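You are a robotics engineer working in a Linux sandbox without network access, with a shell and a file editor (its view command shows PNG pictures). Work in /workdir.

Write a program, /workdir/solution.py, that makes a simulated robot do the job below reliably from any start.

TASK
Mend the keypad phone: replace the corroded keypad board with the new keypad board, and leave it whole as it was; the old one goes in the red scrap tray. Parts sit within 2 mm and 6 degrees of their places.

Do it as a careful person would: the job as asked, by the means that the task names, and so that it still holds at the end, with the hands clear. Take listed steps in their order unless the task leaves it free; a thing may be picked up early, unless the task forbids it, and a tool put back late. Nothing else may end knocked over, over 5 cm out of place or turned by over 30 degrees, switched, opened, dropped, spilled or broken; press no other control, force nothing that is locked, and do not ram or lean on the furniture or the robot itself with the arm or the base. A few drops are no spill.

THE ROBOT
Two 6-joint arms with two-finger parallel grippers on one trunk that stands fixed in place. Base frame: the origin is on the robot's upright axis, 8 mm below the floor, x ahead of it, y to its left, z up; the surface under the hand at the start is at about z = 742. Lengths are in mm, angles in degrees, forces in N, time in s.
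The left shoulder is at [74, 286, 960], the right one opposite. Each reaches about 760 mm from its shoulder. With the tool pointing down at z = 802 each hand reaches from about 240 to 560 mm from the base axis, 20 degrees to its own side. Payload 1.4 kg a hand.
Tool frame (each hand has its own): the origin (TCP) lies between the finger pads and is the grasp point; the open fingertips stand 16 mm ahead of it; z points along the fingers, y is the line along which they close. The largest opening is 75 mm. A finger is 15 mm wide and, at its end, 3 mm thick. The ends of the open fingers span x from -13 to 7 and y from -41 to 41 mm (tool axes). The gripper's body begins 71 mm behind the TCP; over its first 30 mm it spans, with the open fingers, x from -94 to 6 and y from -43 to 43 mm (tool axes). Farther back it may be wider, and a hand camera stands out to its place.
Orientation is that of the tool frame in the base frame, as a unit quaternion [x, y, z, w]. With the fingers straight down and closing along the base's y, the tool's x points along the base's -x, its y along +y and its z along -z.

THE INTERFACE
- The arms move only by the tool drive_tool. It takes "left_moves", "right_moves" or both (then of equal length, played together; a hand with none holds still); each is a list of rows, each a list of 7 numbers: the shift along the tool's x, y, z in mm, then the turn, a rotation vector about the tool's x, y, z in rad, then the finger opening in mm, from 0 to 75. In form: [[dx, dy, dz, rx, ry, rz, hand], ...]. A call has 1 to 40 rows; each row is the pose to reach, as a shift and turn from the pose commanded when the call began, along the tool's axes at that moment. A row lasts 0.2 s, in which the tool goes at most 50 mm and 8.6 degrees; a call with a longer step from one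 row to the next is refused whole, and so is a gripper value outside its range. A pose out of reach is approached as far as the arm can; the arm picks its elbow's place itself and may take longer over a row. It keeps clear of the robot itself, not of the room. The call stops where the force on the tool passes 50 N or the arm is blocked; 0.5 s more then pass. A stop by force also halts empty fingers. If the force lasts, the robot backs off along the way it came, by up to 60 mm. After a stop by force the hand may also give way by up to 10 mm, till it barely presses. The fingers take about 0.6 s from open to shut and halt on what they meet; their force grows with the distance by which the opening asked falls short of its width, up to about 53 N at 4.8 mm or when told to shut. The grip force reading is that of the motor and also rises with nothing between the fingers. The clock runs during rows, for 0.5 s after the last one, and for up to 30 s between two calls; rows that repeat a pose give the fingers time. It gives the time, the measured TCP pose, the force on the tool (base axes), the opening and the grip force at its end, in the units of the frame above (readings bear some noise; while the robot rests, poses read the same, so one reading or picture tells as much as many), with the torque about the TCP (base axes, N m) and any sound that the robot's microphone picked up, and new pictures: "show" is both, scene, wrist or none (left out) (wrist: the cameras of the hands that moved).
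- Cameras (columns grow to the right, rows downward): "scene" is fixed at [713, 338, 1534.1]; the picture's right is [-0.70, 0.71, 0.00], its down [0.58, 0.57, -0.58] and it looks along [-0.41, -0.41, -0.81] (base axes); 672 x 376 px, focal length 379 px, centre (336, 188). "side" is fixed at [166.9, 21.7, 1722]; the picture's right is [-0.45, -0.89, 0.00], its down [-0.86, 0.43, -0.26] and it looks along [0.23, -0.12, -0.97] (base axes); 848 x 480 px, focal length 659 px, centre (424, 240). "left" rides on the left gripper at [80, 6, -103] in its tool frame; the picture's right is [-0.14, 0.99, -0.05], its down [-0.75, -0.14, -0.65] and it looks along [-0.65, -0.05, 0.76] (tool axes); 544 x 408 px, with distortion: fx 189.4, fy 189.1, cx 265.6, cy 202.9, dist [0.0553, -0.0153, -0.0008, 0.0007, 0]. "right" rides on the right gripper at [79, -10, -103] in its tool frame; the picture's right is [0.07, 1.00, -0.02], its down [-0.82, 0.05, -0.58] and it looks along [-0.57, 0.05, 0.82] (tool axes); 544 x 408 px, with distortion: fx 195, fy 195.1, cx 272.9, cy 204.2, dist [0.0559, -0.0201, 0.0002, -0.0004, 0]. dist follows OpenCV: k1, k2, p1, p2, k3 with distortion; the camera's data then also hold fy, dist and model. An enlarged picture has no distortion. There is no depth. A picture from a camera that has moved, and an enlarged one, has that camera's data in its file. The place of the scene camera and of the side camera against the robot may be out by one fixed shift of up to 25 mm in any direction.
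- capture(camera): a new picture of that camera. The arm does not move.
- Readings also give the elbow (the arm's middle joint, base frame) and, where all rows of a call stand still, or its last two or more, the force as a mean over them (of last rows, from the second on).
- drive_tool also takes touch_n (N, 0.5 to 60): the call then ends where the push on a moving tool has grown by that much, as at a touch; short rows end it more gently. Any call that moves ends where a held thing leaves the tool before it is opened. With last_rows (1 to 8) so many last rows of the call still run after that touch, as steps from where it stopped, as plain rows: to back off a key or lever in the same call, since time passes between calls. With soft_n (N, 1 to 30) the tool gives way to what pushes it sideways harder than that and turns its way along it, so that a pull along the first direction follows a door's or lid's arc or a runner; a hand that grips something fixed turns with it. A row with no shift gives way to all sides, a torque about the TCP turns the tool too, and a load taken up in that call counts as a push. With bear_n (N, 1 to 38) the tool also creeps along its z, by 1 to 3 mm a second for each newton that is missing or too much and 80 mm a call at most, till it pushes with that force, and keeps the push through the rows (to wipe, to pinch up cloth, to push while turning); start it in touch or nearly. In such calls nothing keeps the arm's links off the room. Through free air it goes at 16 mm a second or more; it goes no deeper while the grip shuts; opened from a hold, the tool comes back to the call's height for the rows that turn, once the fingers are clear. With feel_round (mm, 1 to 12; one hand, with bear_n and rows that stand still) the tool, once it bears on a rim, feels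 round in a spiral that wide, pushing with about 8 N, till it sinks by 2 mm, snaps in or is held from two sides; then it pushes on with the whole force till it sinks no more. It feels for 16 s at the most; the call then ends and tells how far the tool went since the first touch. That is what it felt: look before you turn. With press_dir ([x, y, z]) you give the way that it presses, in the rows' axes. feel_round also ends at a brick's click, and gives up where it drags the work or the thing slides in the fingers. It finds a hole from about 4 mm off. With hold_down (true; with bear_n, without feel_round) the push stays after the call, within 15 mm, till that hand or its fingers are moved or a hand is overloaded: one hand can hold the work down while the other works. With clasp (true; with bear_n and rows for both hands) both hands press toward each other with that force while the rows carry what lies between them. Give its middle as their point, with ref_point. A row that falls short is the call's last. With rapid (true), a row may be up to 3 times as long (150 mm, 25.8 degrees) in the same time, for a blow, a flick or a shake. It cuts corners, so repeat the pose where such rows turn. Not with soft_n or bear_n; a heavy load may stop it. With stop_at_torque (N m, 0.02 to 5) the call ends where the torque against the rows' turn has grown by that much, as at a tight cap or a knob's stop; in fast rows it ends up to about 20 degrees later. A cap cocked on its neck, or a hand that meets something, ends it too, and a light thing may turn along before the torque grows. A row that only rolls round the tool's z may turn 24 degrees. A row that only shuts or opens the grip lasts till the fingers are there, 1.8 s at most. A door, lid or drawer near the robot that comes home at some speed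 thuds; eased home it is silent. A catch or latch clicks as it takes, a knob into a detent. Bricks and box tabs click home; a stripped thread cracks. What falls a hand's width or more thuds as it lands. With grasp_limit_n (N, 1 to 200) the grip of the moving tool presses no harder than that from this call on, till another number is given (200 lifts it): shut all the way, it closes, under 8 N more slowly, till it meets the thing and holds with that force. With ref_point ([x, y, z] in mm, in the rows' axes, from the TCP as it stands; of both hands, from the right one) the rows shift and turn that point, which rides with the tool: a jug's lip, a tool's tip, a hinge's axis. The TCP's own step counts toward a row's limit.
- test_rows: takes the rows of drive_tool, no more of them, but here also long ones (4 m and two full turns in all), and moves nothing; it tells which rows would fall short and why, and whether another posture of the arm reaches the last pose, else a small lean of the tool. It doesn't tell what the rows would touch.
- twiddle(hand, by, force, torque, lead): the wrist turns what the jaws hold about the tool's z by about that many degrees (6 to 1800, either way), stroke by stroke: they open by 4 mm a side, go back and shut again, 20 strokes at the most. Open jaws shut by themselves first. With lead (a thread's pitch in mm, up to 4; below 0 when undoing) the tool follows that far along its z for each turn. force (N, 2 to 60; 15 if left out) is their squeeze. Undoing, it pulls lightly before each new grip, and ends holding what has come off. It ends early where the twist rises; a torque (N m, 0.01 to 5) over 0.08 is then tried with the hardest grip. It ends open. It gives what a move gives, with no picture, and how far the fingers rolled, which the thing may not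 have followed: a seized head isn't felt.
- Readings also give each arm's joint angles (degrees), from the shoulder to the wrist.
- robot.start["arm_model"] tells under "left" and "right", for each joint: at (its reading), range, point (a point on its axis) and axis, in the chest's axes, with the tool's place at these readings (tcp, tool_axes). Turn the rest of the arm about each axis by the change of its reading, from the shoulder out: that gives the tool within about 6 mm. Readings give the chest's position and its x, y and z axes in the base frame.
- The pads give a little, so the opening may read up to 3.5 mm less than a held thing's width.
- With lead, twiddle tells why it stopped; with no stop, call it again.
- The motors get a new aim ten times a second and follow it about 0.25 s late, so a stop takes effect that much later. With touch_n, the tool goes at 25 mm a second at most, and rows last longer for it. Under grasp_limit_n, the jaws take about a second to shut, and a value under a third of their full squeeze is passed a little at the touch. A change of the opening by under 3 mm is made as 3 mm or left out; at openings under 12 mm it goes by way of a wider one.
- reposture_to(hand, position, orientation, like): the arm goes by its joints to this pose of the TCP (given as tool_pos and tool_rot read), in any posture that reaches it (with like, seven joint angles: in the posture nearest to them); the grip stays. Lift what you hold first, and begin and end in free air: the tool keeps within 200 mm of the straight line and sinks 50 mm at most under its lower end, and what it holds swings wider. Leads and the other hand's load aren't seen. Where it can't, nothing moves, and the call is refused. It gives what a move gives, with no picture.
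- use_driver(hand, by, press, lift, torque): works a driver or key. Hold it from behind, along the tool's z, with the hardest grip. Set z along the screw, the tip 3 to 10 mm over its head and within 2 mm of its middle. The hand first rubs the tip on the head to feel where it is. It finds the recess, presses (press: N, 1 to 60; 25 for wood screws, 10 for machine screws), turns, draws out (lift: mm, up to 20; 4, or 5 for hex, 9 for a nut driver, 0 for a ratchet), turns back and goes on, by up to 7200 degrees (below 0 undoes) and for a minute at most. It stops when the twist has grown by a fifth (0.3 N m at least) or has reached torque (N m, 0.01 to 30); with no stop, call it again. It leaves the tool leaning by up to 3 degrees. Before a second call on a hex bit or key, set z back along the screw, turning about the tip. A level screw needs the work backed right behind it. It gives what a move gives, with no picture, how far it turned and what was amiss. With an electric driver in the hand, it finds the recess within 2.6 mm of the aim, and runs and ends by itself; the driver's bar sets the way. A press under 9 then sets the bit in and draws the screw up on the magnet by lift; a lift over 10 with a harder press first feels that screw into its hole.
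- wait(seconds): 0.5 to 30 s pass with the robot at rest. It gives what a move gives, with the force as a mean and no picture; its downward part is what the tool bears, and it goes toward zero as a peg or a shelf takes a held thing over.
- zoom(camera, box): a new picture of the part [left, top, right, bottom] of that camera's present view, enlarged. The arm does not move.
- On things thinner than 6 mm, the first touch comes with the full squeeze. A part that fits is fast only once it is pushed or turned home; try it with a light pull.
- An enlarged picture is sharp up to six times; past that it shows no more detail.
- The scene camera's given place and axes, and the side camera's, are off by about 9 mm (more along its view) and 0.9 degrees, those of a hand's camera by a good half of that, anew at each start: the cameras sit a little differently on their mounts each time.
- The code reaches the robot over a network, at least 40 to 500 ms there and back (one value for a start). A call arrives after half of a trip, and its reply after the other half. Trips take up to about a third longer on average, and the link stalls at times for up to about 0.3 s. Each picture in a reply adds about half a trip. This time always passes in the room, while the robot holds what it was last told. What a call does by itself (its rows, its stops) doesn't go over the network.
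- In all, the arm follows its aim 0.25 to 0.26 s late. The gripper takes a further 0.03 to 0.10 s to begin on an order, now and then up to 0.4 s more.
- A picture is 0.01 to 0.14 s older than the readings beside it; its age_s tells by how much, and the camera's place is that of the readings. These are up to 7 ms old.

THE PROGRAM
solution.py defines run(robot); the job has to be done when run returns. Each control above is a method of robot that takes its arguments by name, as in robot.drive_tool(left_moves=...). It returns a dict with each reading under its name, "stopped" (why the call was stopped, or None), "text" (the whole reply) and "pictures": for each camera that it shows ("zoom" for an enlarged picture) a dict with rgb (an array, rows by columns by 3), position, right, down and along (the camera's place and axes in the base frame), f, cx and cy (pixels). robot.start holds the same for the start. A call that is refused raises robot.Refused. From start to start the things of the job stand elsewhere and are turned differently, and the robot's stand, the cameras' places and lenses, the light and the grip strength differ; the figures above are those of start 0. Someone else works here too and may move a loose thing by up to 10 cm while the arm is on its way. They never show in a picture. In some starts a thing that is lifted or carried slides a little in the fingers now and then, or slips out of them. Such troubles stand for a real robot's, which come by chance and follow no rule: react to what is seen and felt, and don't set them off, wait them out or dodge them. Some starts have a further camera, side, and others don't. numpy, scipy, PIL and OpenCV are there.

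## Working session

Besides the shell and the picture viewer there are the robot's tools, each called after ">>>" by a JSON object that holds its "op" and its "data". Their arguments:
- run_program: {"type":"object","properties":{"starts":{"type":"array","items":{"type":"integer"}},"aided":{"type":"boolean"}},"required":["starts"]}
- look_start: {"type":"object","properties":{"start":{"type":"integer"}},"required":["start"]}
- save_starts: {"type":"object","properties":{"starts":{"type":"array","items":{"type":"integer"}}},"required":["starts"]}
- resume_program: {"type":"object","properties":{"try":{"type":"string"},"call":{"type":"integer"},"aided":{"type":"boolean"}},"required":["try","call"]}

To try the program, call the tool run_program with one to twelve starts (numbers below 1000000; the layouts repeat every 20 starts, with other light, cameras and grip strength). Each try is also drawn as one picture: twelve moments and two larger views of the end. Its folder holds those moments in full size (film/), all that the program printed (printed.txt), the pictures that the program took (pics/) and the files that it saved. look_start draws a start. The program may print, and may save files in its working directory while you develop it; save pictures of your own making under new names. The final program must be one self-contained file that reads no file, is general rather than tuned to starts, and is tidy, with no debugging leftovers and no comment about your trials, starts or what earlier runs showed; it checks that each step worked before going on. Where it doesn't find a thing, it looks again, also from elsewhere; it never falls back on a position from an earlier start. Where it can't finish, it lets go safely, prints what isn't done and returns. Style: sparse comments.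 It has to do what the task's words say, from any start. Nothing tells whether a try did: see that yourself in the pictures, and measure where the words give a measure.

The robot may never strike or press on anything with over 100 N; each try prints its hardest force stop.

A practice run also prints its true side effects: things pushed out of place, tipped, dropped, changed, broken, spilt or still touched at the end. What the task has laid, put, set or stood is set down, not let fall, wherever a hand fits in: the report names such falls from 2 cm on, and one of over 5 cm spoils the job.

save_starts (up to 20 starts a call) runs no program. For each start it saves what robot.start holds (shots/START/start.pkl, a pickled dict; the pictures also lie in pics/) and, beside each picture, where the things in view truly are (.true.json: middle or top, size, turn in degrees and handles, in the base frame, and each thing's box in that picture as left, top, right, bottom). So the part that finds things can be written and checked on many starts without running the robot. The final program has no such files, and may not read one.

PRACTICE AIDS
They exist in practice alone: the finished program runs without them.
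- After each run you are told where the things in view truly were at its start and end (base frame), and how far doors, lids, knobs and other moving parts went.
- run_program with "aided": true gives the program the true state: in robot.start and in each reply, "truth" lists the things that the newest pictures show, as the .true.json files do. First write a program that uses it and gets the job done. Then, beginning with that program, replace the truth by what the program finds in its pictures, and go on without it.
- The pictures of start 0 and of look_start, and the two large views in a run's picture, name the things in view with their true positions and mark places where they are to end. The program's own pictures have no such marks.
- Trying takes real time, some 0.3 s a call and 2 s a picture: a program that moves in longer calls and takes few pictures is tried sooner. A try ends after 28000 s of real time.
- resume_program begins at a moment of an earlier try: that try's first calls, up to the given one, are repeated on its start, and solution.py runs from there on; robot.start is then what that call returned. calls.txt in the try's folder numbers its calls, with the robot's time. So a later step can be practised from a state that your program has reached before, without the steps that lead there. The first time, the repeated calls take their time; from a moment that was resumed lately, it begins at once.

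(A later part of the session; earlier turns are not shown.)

View /workdir/view/a.png

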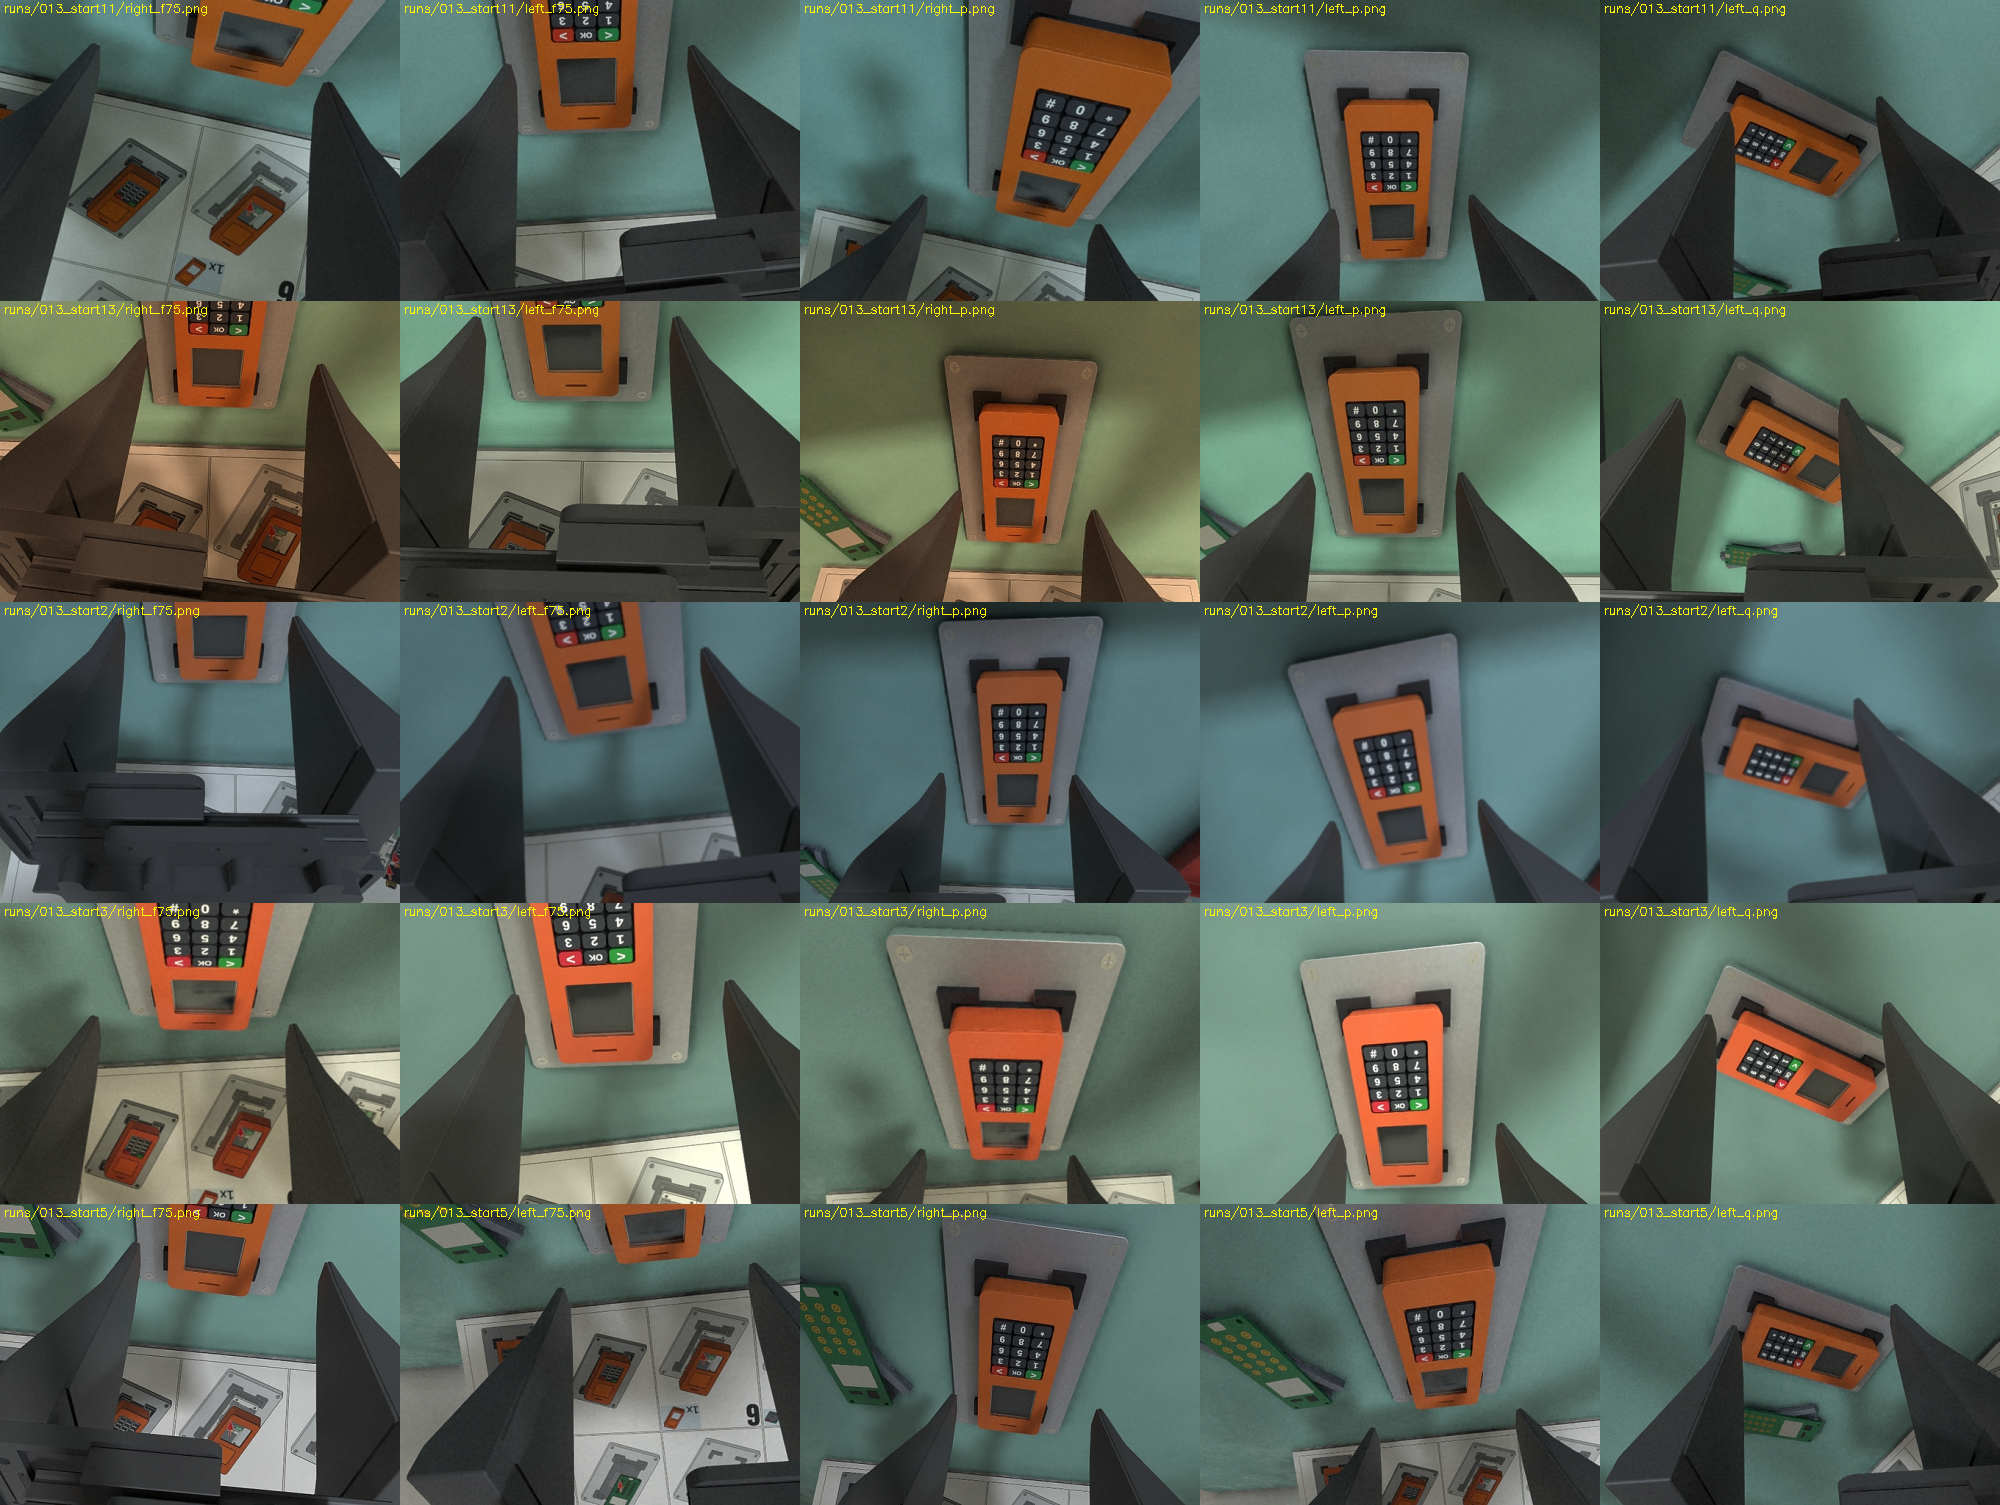

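```bash
cd /workdir && ls && ls runs && cat src/a_geom.py src/b_vision.py
```

```text
P.pkl
an6.py
an7.py
ba.py
bev.py
e1.py
e2.py
e3.py
e4.py
e5.py
e6.py
e7.py
e8.py
kin.py
lib0.py
lib1.py
mont.py
pics
rect0.py
runs
shots
shp.py
solution.py
src
start0
view
002_start0
003_start0
004_start0
005_start0
006_start0
007_start0
008_start0
009_start0
011_start0
011_start2
011_start4
012_start0
012_start8
013_start11
013_start13
013_start2
013_start3
013_start5
"""Replace the keypad board of the phone. Lengths in mm; poses are 4 x 4 matrices."""
import cv2
import numpy as np
from scipy.optimize import least_squares
from scipy.spatial.transform import Rotation


class Trouble(Exception):
    pass


# ---------------------------------------------------------------- geometry

def pose(p=(0, 0, 0), rv=(0, 0, 0)):
    T = np.eye(4)
    T[:3, :3] = cv2.Rodrigues(np.array(rv, float))[0]
    T[:3, 3] = p
    return T


def flat(x=0.0, y=0.0, z=0.0, yaw=0.0):
    return pose((x, y, z), (0, 0, np.radians(yaw)))


def inv(T):
    out = np.eye(4)
    out[:3, :3] = T[:3, :3].T
    out[:3, 3] = -T[:3, :3].T @ T[:3, 3]
    return out


def apply(T, P):
    return np.asarray(P, float) @ T[:3, :3].T + T[:3, 3]


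def rotvec(T):
    return Rotation.from_matrix(T[:3, :3]).as_rotvec()


def yaw_of(T):
    return np.degrees(np.arctan2(T[1, 0], T[0, 0]))


def tilt_of(T):
    return np.degrees(np.arccos(np.clip(T[2, 2], -1, 1)))


def wrap(a):
    return (a + 180) % 360 - 180


def gap(A, B):
    """Shift (mm) and turn (degrees) that lead from A to B, in A's axes."""
    D = inv(A) @ B
    return np.r_[D[:3, 3], np.degrees(rotvec(D))]


def between(A, B, t):
    D = inv(A) @ B
    return A @ pose(D[:3, 3] * t, rotvec(D) * t)


def corners(lo, hi):
    return np.array([[x, y, z] for x in (lo[0], hi[0]) for y in (lo[1], hi[1]) for z in (lo[2], hi[2])], float)


# ---------------------------------------------------------------- pictures and edge fitting

class Picture:
    def __init__(self, data):
        self.rgb = np.ascontiguousarray(data["rgb"])
        self.h, self.w = self.rgb.shape[:2]
        self.f = np.array([data["f"], data.get("fy", data["f"])])
        self.c = np.array([data["cx"], data["cy"]]) - 0.5
        self.dist = data.get("dist")
        self.pose = np.eye(4)
        self.pose[:3, :3] = Rotation.from_matrix(np.c_[data["right"], data["down"], data["along"]]).as_matrix()
        self.pose[:3, 3] = data["position"]
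        self.smooth = cv2.GaussianBlur(self.rgb.astype(np.float32), (0, 0), 0.7)
        self.hidden = np.zeros((self.h, self.w), np.uint8)

    def project(self, P):
        xy = P[..., :2] / np.maximum(P[..., 2:], 1.0)
        if self.dist is not None:
            r2 = np.minimum((xy ** 2).sum(-1, keepdims=True), 3.3)
            xy = xy * (1 + self.dist[0] * r2 + self.dist[1] * r2 ** 2)
        return xy * self.f + self.c

    def sample(self, uv):
        return cv2.remap(self.smooth, uv.astype(np.float32), None, cv2.INTER_LINEAR, borderMode=cv2.BORDER_REPLICATE)

    def shows(self, uv):
        u, v = np.moveaxis(np.round(np.clip(uv, -9, 9999)).astype(int), -1, 0)
        inside = (u > 2) & (v > 2) & (u < self.w - 3) & (v < self.h - 3)
        return inside & (self.hidden[np.clip(v, 0, self.h - 1), np.clip(u, 0, self.w - 1)] == 0)

    def hide(self, P):
        hull = cv2.convexHull(np.clip(self.project(P), -9999, 9999).astype(np.int32))
        cv2.fillConvexPoly(self.hidden, hull, 1)


def behind_box(P, T, lo, hi):
    """Which points (camera frame) a box with pose T hides."""
    eye = inv(T)[:3, 3]
    ray = apply(inv(T), P) - eye
    ray[np.abs(ray) < 1e-9] = 1e-9
    a, b = (np.array(lo) - eye) / ray, (np.array(hi) - eye) / ray
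    enter = np.minimum(a, b).max(1)
    return (enter < np.maximum(a, b).min(1)) & (enter < 1)


class Edges:
    """The edge points of a shape that a picture should show. Rows of a shape: see outline()."""

    def __init__(self, pic, shape, T, boxes=()):
        eye = inv(T)[:3, 3]
        P = shape[:, 0:3].copy()
        wall_seen = ((eye - P) * shape[:, 6:9]).sum(1) > 0
        P[wall_seen, 2] -= shape[wall_seen, 9]
        C = apply(T, P)
        ok = pic.shows(pic.project(C)) & (C[:, 2] > 20)
        for box in boxes:
            ok &= ~behind_box(C, *box)
        self.pic, self.index, self.P, self.tone = pic, np.flatnonzero(ok), P[ok], shape[ok, 10:13]
        self.uv = pic.project(C[ok])
        along = pic.project(apply(T, P[ok] + 0.1 * shape[ok, 3:6])) - self.uv
        outward = pic.project(apply(T, P[ok] + 0.1 * shape[ok, 6:9])) - self.uv
        self.along = along / (np.linalg.norm(along, axis=1, keepdims=True) + 1e-12)
        normal = self.along[:, ::-1] * [1, -1]
        self.normal = normal * np.where((normal * outward).sum(1) < 0, -1, 1)[:, None]

    def profile(self, reach):
        """Along each normal: offsets, the contrast of the expected kind, and the plain slope."""
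        s = np.arange(-reach - 1.5, reach + 1.51, 0.5)
        uv = self.uv[:, None] + self.normal[:, None] * s[:, None]
        rgb = sum(self.pic.sample(uv + k * self.along[:, None]) for k in (-1.5, 0, 1.5)) / 3
        tone = (np.log(rgb + 14) * self.tone[:, None]).sum(-1)
        slope = np.linalg.norm(rgb[:, 1:-5] + rgb[:, 2:-4] - rgb[:, 4:-2] - rgb[:, 5:-1], axis=-1)
        return s[3:-3], tone[:, :-6] - tone[:, 6:], slope

    def match(self, reach):
        s, contrast, slope = self.profile(reach)
        strength = np.sqrt(np.clip(contrast, 0, None)) * np.exp(-0.7 * (s / reach) ** 2)
        rows = np.arange(len(strength))
        k = strength.argmax(1)
        near = np.abs(s - s[k][:, None]) < 1.1
        j = np.clip((slope * near).argmax(1), 1, len(s) - 2)
        a, b, c = slope[rows, j - 1], slope[rows, j], slope[rows, j + 1]
        offset = s[j] + 0.5 * np.clip((a - c) / np.minimum(2 * (a - 2 * b + c), -1e-6), -1, 1)
        self.target = self.uv + self.normal * offset[:, None]
        self.weight = np.clip((contrast[rows, k] - 0.04) / 0.08, 0, 1) * (k > 0) * (k < len(s) - 1)

    def misfit(self, T):
        return ((self.pic.project(apply(T, self.P)) - self.target) * self.normal).sum(1)

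    def jacobian(self, T):
        base = self.pic.project(apply(T, self.P))
        steps = [pose(d[:3], np.radians(d[3:])) for d in np.eye(6) * 0.01]
        return np.stack([((self.pic.project(apply(T @ D, self.P)) - base) * self.normal).sum(1) * 100 for D in steps], 1)


def coarse_fit(pic, shape, T, reach, boxes):
    """The best of many small shifts and turns of the shape within its own plane."""
    e = Edges(pic, shape[::2], T, boxes)
    if len(e.P) < 8:
        return T
    per_mm = pic.f[0] / np.linalg.norm(T[:3, 3])
    s, contrast, _ = e.profile(np.ceil(2.2 * reach * per_mm))
    width = int(reach * per_mm / 5) * 2 + 1
    votes = cv2.blur(cv2.dilate(np.clip(contrast, 0, 0.3).astype(np.float32), np.ones((1, width), np.uint8)), (width, 1))
    J = e.jacobian(T)
    eye = inv(T)[:3, 3]
    ways = np.array([[1, 0, 0, 0, 0, 0], [0, 1, 0, 0, 0, 0], [0, 0, 0, 0, 0, 0.7], [*eye / np.linalg.norm(eye), 0, 0, 0]])
    grid = np.stack(np.meshgrid(*[np.linspace(-reach, reach, n) for n in (13, 13, 7, 3)]), -1).reshape(-1, 4) @ ways
    k = np.clip(np.rint(2 * (grid @ J.T - s[0])).astype(int), 0, len(s) - 1)
    d = grid[(votes[np.arange(len(J)), k].mean(1) - 0.002 * np.linalg.norm(grid, axis=1) / reach).argmax()]
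    return T @ pose(d[:3], np.radians(d[3:]))


def fit(pics, shape, T, reach=4.0, boxes=(), slack=(10, 10, 10, 5, 5, 8)):
    """The pose of a shape in the camera's frame, and the share of its edge points that agree."""
    prior = T
    while reach > 2:
        T = coarse_fit(pics[0], shape, T, reach, boxes)
        reach /= 3
    for span, noise in ((7, 2.5), (5, 1.5), (4, 0.9), (3, 0.6), (3, 0.5)):
        sets = [e for e in (Edges(pic, shape, T, boxes) for pic in pics) if len(e.P)]
        if sum(len(e.P) for e in sets) < 16:
            return T, 0.0
        for e in sets:
            e.match(span)
        weight = np.concatenate([e.weight for e in sets])
        J = np.vstack([e.jacobian(T) for e in sets])
        hold = (3 * noise / np.array(slack, float)) ** 2
        for _ in range(4):
            r = np.concatenate([e.misfit(T) for e in sets])
            w = weight / (1 + (r / noise) ** 2)
            d = -np.linalg.solve((J.T * w) @ J + np.diag(hold), (J.T * w) @ r + hold * gap(prior, T))
            T = T @ pose(d[:3], np.radians(d[3:]))
    good = (np.abs(r) < 1.2) & (weight > 0)
    lengthwise = np.abs(shape[np.concatenate([e.index for e in sets]), 6]) < 0.7
    return T, min(good[part].sum() / (part.sum() + 2) for part in (lengthwise, ~lengthwise))
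```

```bash
cd /workdir && cat lib0.py kin.py lib1.py shp.py bev.py mont.py
```

```text
import numpy as np, cv2, pickle
from scipy.spatial.transform import Rotation as Rot
np.set_printoptions(precision=2, suppress=True, linewidth=160)
DOWN=np.diag([-1.,1,-1])
def Rz(d): return Rot.from_euler('z',d,degrees=True).as_matrix()
def Ry(d): return Rot.from_euler('y',d,degrees=True).as_matrix()
def Rx(d): return Rot.from_euler('x',d,degrees=True).as_matrix()
LOG=[]
class Arm:
    def __init__(s,robot,n):
        s.r=robot; s.n=n; s.upd(robot.start); s.open=75 if s.w>70 else 0
    def upd(s,r):
        s.last=r
        s.p=np.array(r[s.n+'_tool_pos'],float); s.R=Rot.from_quat(r[s.n+'_tool_rot']).as_matrix()
        s.F=np.array(r[s.n+'_force']); s.w=r[s.n+'_gripper_width']; s.q=np.array(r[s.n+'_joint angles'])
    def rel(s,d,rv=(0,0,0),open=None,step=30,hold=0,**k):
        if open is not None: s.open=open
        d=s.R.T@np.array(d,float); rv=s.R.T@np.array(rv,float)
        n=int(max(1,np.ceil(np.linalg.norm(d)/step),np.ceil(np.degrees(np.linalg.norm(rv))/7)))
        rows=[[*(d*i/n),*(rv*i/n),s.open] for i in range(1,n+1)]
        rows+=[rows[-1]]*hold
        r=s.r.drive_tool(**{s.n+'_moves':[[float(x) for x in q] for q in rows]},**k); s.upd(r)
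        return r
    def go(s,p,R,it=1,**k):
        for i in range(it):
            r=s.rel(np.array(p)-s.p,Rot.from_matrix(R@s.R.T).as_rotvec(),**k)
            print(s.n,'go err',s.p-p,Rot.from_matrix(s.R@R.T).as_rotvec(degrees=True),'F',s.F,'w',s.w,r['stopped'],r['clock'])
        return r
    def pic(s,name,box=None,cam=None):
        cam=cam or s.n
        r=s.r.capture(camera=cam) if box is None else s.r.zoom(camera=cam,box=[int(b) for b in box])
        p=dict(r['pictures'][cam if box is None else 'zoom'])
        cv2.imwrite(name+'.png',p['rgb'][...,::-1])
        p.update(name=name,p=s.p,R=s.R,w=s.w,q=s.q,hand=s.n,cam=cam,truth=r.get('truth'))
        pickle.dump(p,open(name+'.pkl','wb'))
        return p
    def zoomat(s,name,P,cam,z=6):
        c=s.r.capture(camera=cam)['pictures'][cam]; d=np.array(P)-c['position']
        u=c['cx']+c['f']*(d@c['right'])/(d@c['along']); v=c['cy']+c['f']*(d@c['down'])/(d@c['along'])
        h,w=c['rgb'].shape[:2]
        return s.pic(name,[u-w/2/z,v-h/2/z,u+w/2/z,v+h/2/z],cam)
def box(u,v,z): return [u-272/z,v-204/z,u+272/z,v+204/z]
def truth(r): return {t['name']:t for t in r['truth']}
def aim(A,name,P,z):
    c=A.pic('tmp'); d=np.array(P)-c['position']
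    u=c['cx']+c['f']*(d@c['right'])/(d@c['along']); v=c['cy']+c['f']*(d@c['down'])/(d@c['along'])
    return A.pic(name,box(np.clip(u,272/z,544-272/z),np.clip(v,204/z,408-204/z),z))
import numpy as np, pickle, glob
from scipy.spatial.transform import Rotation as Rot
np.set_printoptions(precision=2, suppress=True, linewidth=160)
class Kin:
    def __init__(s,start,n):
        m=start['arm_model'][n]; k=[0,1,3,4,5,6]
        A=np.array(start['chest axes']); c=np.array(start['chest position'])
        s.q0=np.radians(m['at'])[k]; s.pt=np.array(m['point'])[k]@A+c; s.ax=np.array(m['axis'])[k]@A
        s.ax/=np.linalg.norm(s.ax,axis=1)[:,None]
        s.T0=np.eye(4); s.T0[:3,:3]=Rot.from_matrix((np.array(m['tool_axes'])@A).T).as_matrix(); s.T0[:3,3]=np.array(m['tcp'])@A+c
    def fk(s,q):
        T=np.eye(4); P=[];X=[]
        for i in range(6):
            P.append(T[:3,:3]@s.pt[i]+T[:3,3]); X.append(T[:3,:3]@s.ax[i])
            E=np.eye(4); E[:3,:3]=Rot.from_rotvec(s.ax[i]*(q[i]-s.q0[i])).as_matrix(); E[:3,3]=s.pt[i]-E[:3,:3]@s.pt[i]; T=T@E
        T=T@s.T0; X=np.array(X)
        return T,np.vstack([np.cross(X,T[:3,3]-np.array(P)).T,X.T])
    def ik(s,T,q):
        q=q.copy()
        for i in range(30):
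            C,J=s.fk(q); e=np.r_[T[:3,3]-C[:3,3],Rot.from_matrix(T[:3,:3]@C[:3,:3].T).as_rotvec()]
            d=np.linalg.solve(J,e); q+=d*min(1,.3/max(1e-9,abs(d).max()))
            if abs(d).max()<1e-7:break
        return q
def pose(R,p):
    T=np.eye(4);T[:3,:3]=R;T[:3,3]=p;return T
class JArm(Arm):
    def __init__(s,robot,n):
        super().__init__(robot,n); s.K=Kin(robot.start,n); s.cmd=pose(s.R,s.p); s.qc=s.K.ik(s.cmd,s.K.q0)
    def qm(s): return s.K.ik(pose(s.R,s.p),s.qc)
    def send(s,Ts,**k):
        rows=[]
        for T in Ts:
            D=np.linalg.inv(s.cmd)@T
            rows.append([float(x) for x in (*D[:3,3],*Rot.from_matrix(D[:3,:3]).as_rotvec(),s.open)])
        r=s.r.drive_tool(**{s.n+'_moves':rows},**k); s.upd(r); s.cmd=Ts[-1]; s.qc=s.K.ik(s.cmd,s.qc); return r
    def line(s,T):
        rv=Rot.from_matrix(T[:3,:3]@s.cmd[:3,:3].T).as_rotvec(); d=T[:3,3]-s.cmd[:3,3]
        n=int(max(1,np.ceil(np.linalg.norm(d)/25),np.ceil(np.degrees(np.linalg.norm(rv))/7)))
        return s.send([pose(Rot.from_rotvec(rv*i/n).as_matrix()@s.cmd[:3,:3],s.cmd[:3,3]+d*i/n) for i in range(1,n+1)])
    def joints(s,qs,**k): return s.send([s.K.fk(q)[0] for q in qs],**k)
    def rec(s,tag):
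        LOG.append(dict(tag=tag,qc=s.qc.copy(),qm=s.qm(),q=s.q,F=s.F,M=s.last[s.n+'_wrist_torque'],p=s.p,pc=s.cmd[:3,3],t=s.last['clock']))
exec(open('/workdir/src/a_geom.py').read()); exec(open('/workdir/src/b_vision.py').read())
import pickle, glob
from mont import mont
np.set_printoptions(precision=2, suppress=True, linewidth=170)
LIGHT = (1/3, 1/3, 1/3); DARK = (-1/3, -1/3, -1/3); ORANGE = (0.8, -0.3, -0.5); GREY = (1.4, -0.8, -0.6)
GREEN = (-0.4, 1.2, -0.8); OLIVE = (0.5, 0.7, -1.0); PALE=(1,0,0)
def neg(t): return tuple(-x for x in t)
def line(a, b, z, tone, wall=0.0, step=2.0):
    a, b = np.array(a, float), np.array(b, float)
    n = NPTS.setdefault(next(CNT), max(1, int(round(np.linalg.norm(b - a) / step))))
    t = (b - a) / np.linalg.norm(b - a)
    return [[*(a + (b - a) * (i + 0.5) / n), z, *t, 0, t[1], -t[0], 0, wall, *tone] for i in range(n)]
def rect(x0, x1, y0, y1, z, tone, wall=0.0, r=1.0, hole=False, step=2.0):
    sides = [((x0 + r, y0), (x1 - r, y0)), ((x1, y0 + r), (x1, y1 - r)), ((x1 - r, y1), (x0 + r, y1)), ((x0, y1 - r), (x0, y0 + r))]
    return [row for s in sides for row in line(*(s[::-1] if hole else s), z, tone, wall, step)]
def disc(x, y, r, z, tone, n=8):
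    return [[x + r * c, y + r * s, z, -s, c, 0, c, s, 0, 0, *tone] for c, s in ((np.cos(a), np.sin(a)) for a in np.arange(n) * 2 * np.pi / n)]
def mirrored(rows):
    return [list(np.array(r) * ([sx, sy, 1] * 3 + [1] * 4)) for r in rows for sx in (1, -1) for sy in (1, -1)]
import itertools
NPTS={}
P0=dict(px=85,py=49.3,bx=65.4,by=32.3,bxi=45.1,byi=13,bz=4,sy=26,sx=59,
 cz=24.6,ch=18.6,cy=26,k0=-44,k1=-2,ky=18,kw=1.5,d0=7.7,d1=40.8,dy=16.5,
 fx=56,fy=22,fz=15.6,fh=3.6,hx=50.5,hy=16.5,hr=1.8,
 ox=54,oy=21,oz=12,oh=3,s0=8,s1=31,shy=15.7,a0=35,a1=44.7,a2=2.3,a3=12.2,b0=36.7,b1=40.5,b2=-14,b3=-2.3,m0=-53.4,m1=-47.6,my=4.5,q0=-40.5,qs=8.7,qy=11.6,qr=3,pz=.2)
def shapes(p):
    global CNT
    CNT=itertools.count(); g=type('o',(),p); S={}
    S['holder']=rect(-g.px,g.px,-g.py,g.py,0,GREY,8,6,step=3)+mirrored(line((g.bx,g.byi+1),(g.bx,g.by-1),g.bz,DARK,g.bz,1)+line((g.bx-1,g.by),(g.bxi+1,g.by),g.bz,DARK,g.bz,1)+line((g.bxi,g.by-1),(g.bxi,27.5),g.bz,DARK,g.bz,1)+line((60.5,g.byi),(g.bx-1,g.byi),g.bz,DARK,g.bz,1))
    S['shell']=mirrored(line((42,g.sy),(0,g.sy),6,DARK,6,3)+line((g.sx,0),(g.sx,11),6,DARK,6))
    S['cover']=rect(-59,59,-g.cy,g.cy,g.cz,ORANGE,g.ch,7)+rect(g.k0,g.k1,-g.ky,g.ky,g.cz,ORANGE,g.kw,3,True)+rect(g.d0,g.d1,-g.dy,g.dy,g.cz,ORANGE,0,2,True)
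    S['frame']=rect(-g.fx,g.fx,-g.fy,g.fy,g.fz,PALE,g.fh,4.5,step=1.5)+mirrored(disc(g.hx,g.hy,g.hr,g.fz,DARK))
    z=g.oz+g.pz
    for n,t in(('old',OLIVE),('new',GREEN)):
        S[n]=rect(-g.ox,g.ox,-g.oy,g.oy,g.oz,t,g.oh,4)+rect(g.s0,g.s1,-g.shy,g.shy,z,neg(t),r=2)+rect(g.a0,g.a1,g.a2,g.a3,z,neg(t))+rect(g.b0,g.b1,g.b2,g.b3,z,neg(t))+rect(g.m0,g.m1,-g.my,g.my,z,neg(t))[:-3]
    S['new']+=[r for i in range(5) for j in(-1,0,1) for r in disc(g.q0+g.qs*i,g.qy*j,g.qr,z,(1,-.7,-.3),4)]
    return {k:np.array(v) for k,v in S.items()}
def draw(pic,items,k=1.5):
    im=cv2.resize(pic.rgb[...,::-1],None,fx=k,fy=k,interpolation=cv2.INTER_CUBIC)
    for shape,T,boxes in items:
        e=Edges(pic,shape,T,boxes)
        if not len(e.P): continue
        e.match(3); r=e.misfit(T)
        for uv,a,w in zip(e.uv,r,e.weight):
            cv2.circle(im,tuple(np.rint(((uv+.5)*k-.5)*16).astype(int).tolist()),16,(0,255,0) if abs(a)<1.2 and w>0 else (255,0,255),-1,cv2.LINE_AA,4)
    return im
FINGER=np.array([[8.5,-1,17.5],[8.5,4.5,17.5],[-7,-1,17.5],[-7,4.5,17.5],[9,-1,-50],[9,36,-50],[-70,-1,-50],[-70,36,-50],[-35,-1,-3]],float)
def load(f):
    d=pickle.load(open(f,'rb')); pic=Picture(d); pic.d=d
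    Tt=np.eye(4);Tt[:3,:3]=d['R'];Tt[:3,3]=d['p']; pic.tool=Tt
    for s in(1,-1): pic.hide(apply(inv(pic.pose)@Tt,(FINGER+[0,d['w']/2,0])*[1,s,1]))
    return pic
import numpy as np, cv2, pickle, json, glob, sys
from mont import mont
def T(s):
    T={}
    for f in glob.glob(f'shots/{s}/pics/*.true.json'):
        for t in json.load(open(f))['things']: T[t['name']]=t
    return T
def proj(c,P):
    d=P-c['position']; z=d@c['along']; x=d@c['right']/z; y=d@c['down']/z
    if 'dist' in c:
        k=c['dist']; r=x*x+y*y; g=1+k[0]*r+k[1]*r*r; g=np.where(r>3.3,100,g); x=x*g;y=y*g
    return np.where(z>0,c['cx']+c['f']*x,-9), c['cy']+c.get('fy',c['f'])*y
if __name__=='__main__':
  ims=[]
  for s in range(20,40):
    t=T(s); t0=T(s-20); st=pickle.load(open(f'shots/{s}/start.pkl','rb'))
    print(s,len(st['pictures']),set(t)-set(T(0)),end='; ')
    z=t0['leaflet']['foot_top_z'][0]
    X,Y=np.meshgrid(np.arange(800,50,-3.),np.arange(700,-750,-3.),indexing='ij')
    c=st['pictures']['scene']; u,v=proj(c,np.stack([X,Y,X*0+z],-1))
    ims.append(cv2.remap(c['rgb'][...,::-1].copy(),u.astype('f'),v.astype('f'),1))
  mont(ims,4,'view/a.png')
import sys, numpy as np, cv2
def mont(files,cols,out,w=None):
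    ims=[cv2.imread(f) if isinstance(f,str) else f for f in files]
    w=w or ims[0].shape[1]
    ims=[cv2.resize(i,(w,int(round(i.shape[0]*w/i.shape[1]))),interpolation=cv2.INTER_AREA if w<i.shape[1] else cv2.INTER_CUBIC) for i in ims]
    h=max(i.shape[0] for i in ims)
    rows=(len(ims)+cols-1)//cols
    M=np.zeros((rows*h,cols*w,3),np.uint8)
    for k,i in enumerate(ims):
        M[k//cols*h:k//cols*h+i.shape[0],k%cols*w:k%cols*w+w]=i
        if isinstance(files[k],str): cv2.putText(M,files[k][-34:],(k%cols*w+3,k//cols*h+12),0,0.4,(0,255,255),1)
    cv2.imwrite(out,M)
if __name__=='__main__':
    mont(sys.argv[4:],int(sys.argv[2]),sys.argv[1],int(sys.argv[3]))
```

```bash
cd /workdir && cat e8.py ba.py && python3 mont.py view/a.png 4 480 runs/013_start2/right_{p,f75,f30,q}.png runs/013_start3/left_{p,f75,f30,q}.png runs/013_start5/right_{p,f75,f30,q}.png
```

```text
def run(robot):
    T=truth(robot.start); c=np.array(T['orange front cover']['centre']); yaw=T['orange front cover']['yaw']+90
    R=JArm(robot,'right'); L=JArm(robot,'left')
    for A,B,s in((R,L,-1),(L,R,1)):
        B.line(pose(DOWN,[300,-320*s,950]))
        lean=0
        while np.hypot(*(c[:2]+(43*np.cos(np.radians(lean))-240*np.sin(np.radians(lean)))*Rz(yaw)[:2,0]-[60,300*s]))>485 and lean<30: lean+=5
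        A.line(pose(Rz(yaw)@Ry(-lean)@DOWN,c+[-10,0,60])); A.upd(robot.wait(seconds=.5))
        A.pic(A.n+'_p',box(268,150,1.8)); A.pic(A.n+'_f75',box(270,245,2.4))
        A.open=30; A.joints([A.qc]*3); A.pic(A.n+'_f30',box(270,245,2.4)); A.open=75
        if s==-1:
            q=A.qc.copy(); sg=np.array([.5,1.4,-.9,.6,.8,.8])
            for f in(1.4,1.2,1.0,.8,.6):
                o=[]
                for e in (1,-1):
                    A.joints([q+np.radians(a)*sg*e*(-1)**j for j,a in enumerate([1.4,1.4]+[f]*5)]+[q]); o.append(np.r_[np.degrees(A.qm()),A.p])
                print(f,(o[0]-o[1])/2)
        A.line(pose(Rz(yaw+s*-60)@DOWN,c+[-50,s*70,90])); A.upd(robot.wait(seconds=.5))
        aim(A,A.n+'_q',c,2)
    print(' '*1500)
from shp import *
S=shapes(P0); sc=1.027
def unit(T): T=T.copy(); T[:3,3]/=sc; return T
W=flat(398,-104,750.7,-11)
V=[(f,'cover') for f in ['runs/004_start0/a.pkl','runs/004_start0/b.pkl','runs/004_start0/c.pkl','runs/006_start0/g.pkl','runs/011_start0/d1_0.pkl']]
V+=[(f'runs/008_start0/{n}.pkl','frame') for n in 'frame_a frame_b frame_c frame_d fg0'.split()]
V+=[(f'runs/008_start0/{n}.pkl','old') for n in 'board_a board_b board_c board_d bg0'.split()]
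V+=[(f'runs/009_start0/shell_{n}.pkl','shell') for n in 'a a2 b c d'.split()]
V+=[(f'runs/009_start0/nb_{n}.pkl','new') for n in 'abcd']
BOX=dict(cover=[((-60,-27,0),(60,27,25))],frame=[((-57,-23,8),(57,23,16)),((-45,-19,8),(55,19,24))],old=[((-55,-22,8),(55,22,13))],shell=[],new=[])
def full(S,k): return S[k] if k=='new' else np.vstack([S['holder'],S[k]])
obs=[]; P=dict(P0)
for f,k in V:
    pic=load(f); T=unit(inv(pic.pose)@(W if k!='new' else flat(394,-358,753-12.3,187)))
    T1,q=fit([pic],full(S,k),T,14); obs.append([pic,k,T1,T])
names=list(P0)
for it in range(3):
    S=shapes(P); E=[]
    for o in obs:
        pic,k,T,_=o; sh=full(S,k); keep=np.ones(len(sh),bool)
        for lo,hi in BOX[k]: keep[:len(S['holder'])]&=~behind_box(apply(T,S['holder'][:,:3]),T,lo,hi)
        o[2],q=fit([pic],sh[keep],T,2); e=Edges(pic,sh[keep],o[2]); e.match(3); e.idx=np.flatnonzero(keep)[e.index]; e.wall=e.P[:,2]!=sh[e.idx,2]; e.keep=keep; e.q=q; E.append(e)
    def res(x):
        S=shapes(dict(zip(names,x))); out=[(x[:len(names)]-np.array(list(P0.values())))*.5]
        for i,(o,e) in enumerate(zip(obs,E)):
            sh=full(S,o[1])[e.idx]; e.P=sh[:,:3].copy(); e.P[:,2]-=e.wall*sh[:,9]; d=x[len(names)+6*i:][:6]
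            out.append(e.misfit(o[2]@pose(d[:3],np.radians(d[3:])))*e.weight)
        return np.concatenate(out)
    r=least_squares(res,np.r_[list(P.values()),np.zeros(6*len(obs))],loss='soft_l1',f_scale=.3,max_nfev=8)
    P=dict(zip(names,r.x)); print(np.median(abs(r.fun)))
print({k:round(float(v),2) for k,v in P.items()}); pickle.dump(P,open('P.pkl','wb'))
S=shapes(P)
for (f,k),o,e in zip(V,obs,E):
    Tc=inv(o[0].tool)@o[0].pose
    def tool(T): T=T.copy(); T[:3,3]*=sc; return inv(T)@inv(Tc)
    print(f[-12:],round(e.q,2),gap(tool(o[3]),tool(o[2])))
mont([draw(o[0],[(full(S,o[1])[e.keep],o[2],())],1.2) for o,e in list(zip(obs,E))[::2]],3,'view/a.png')
```

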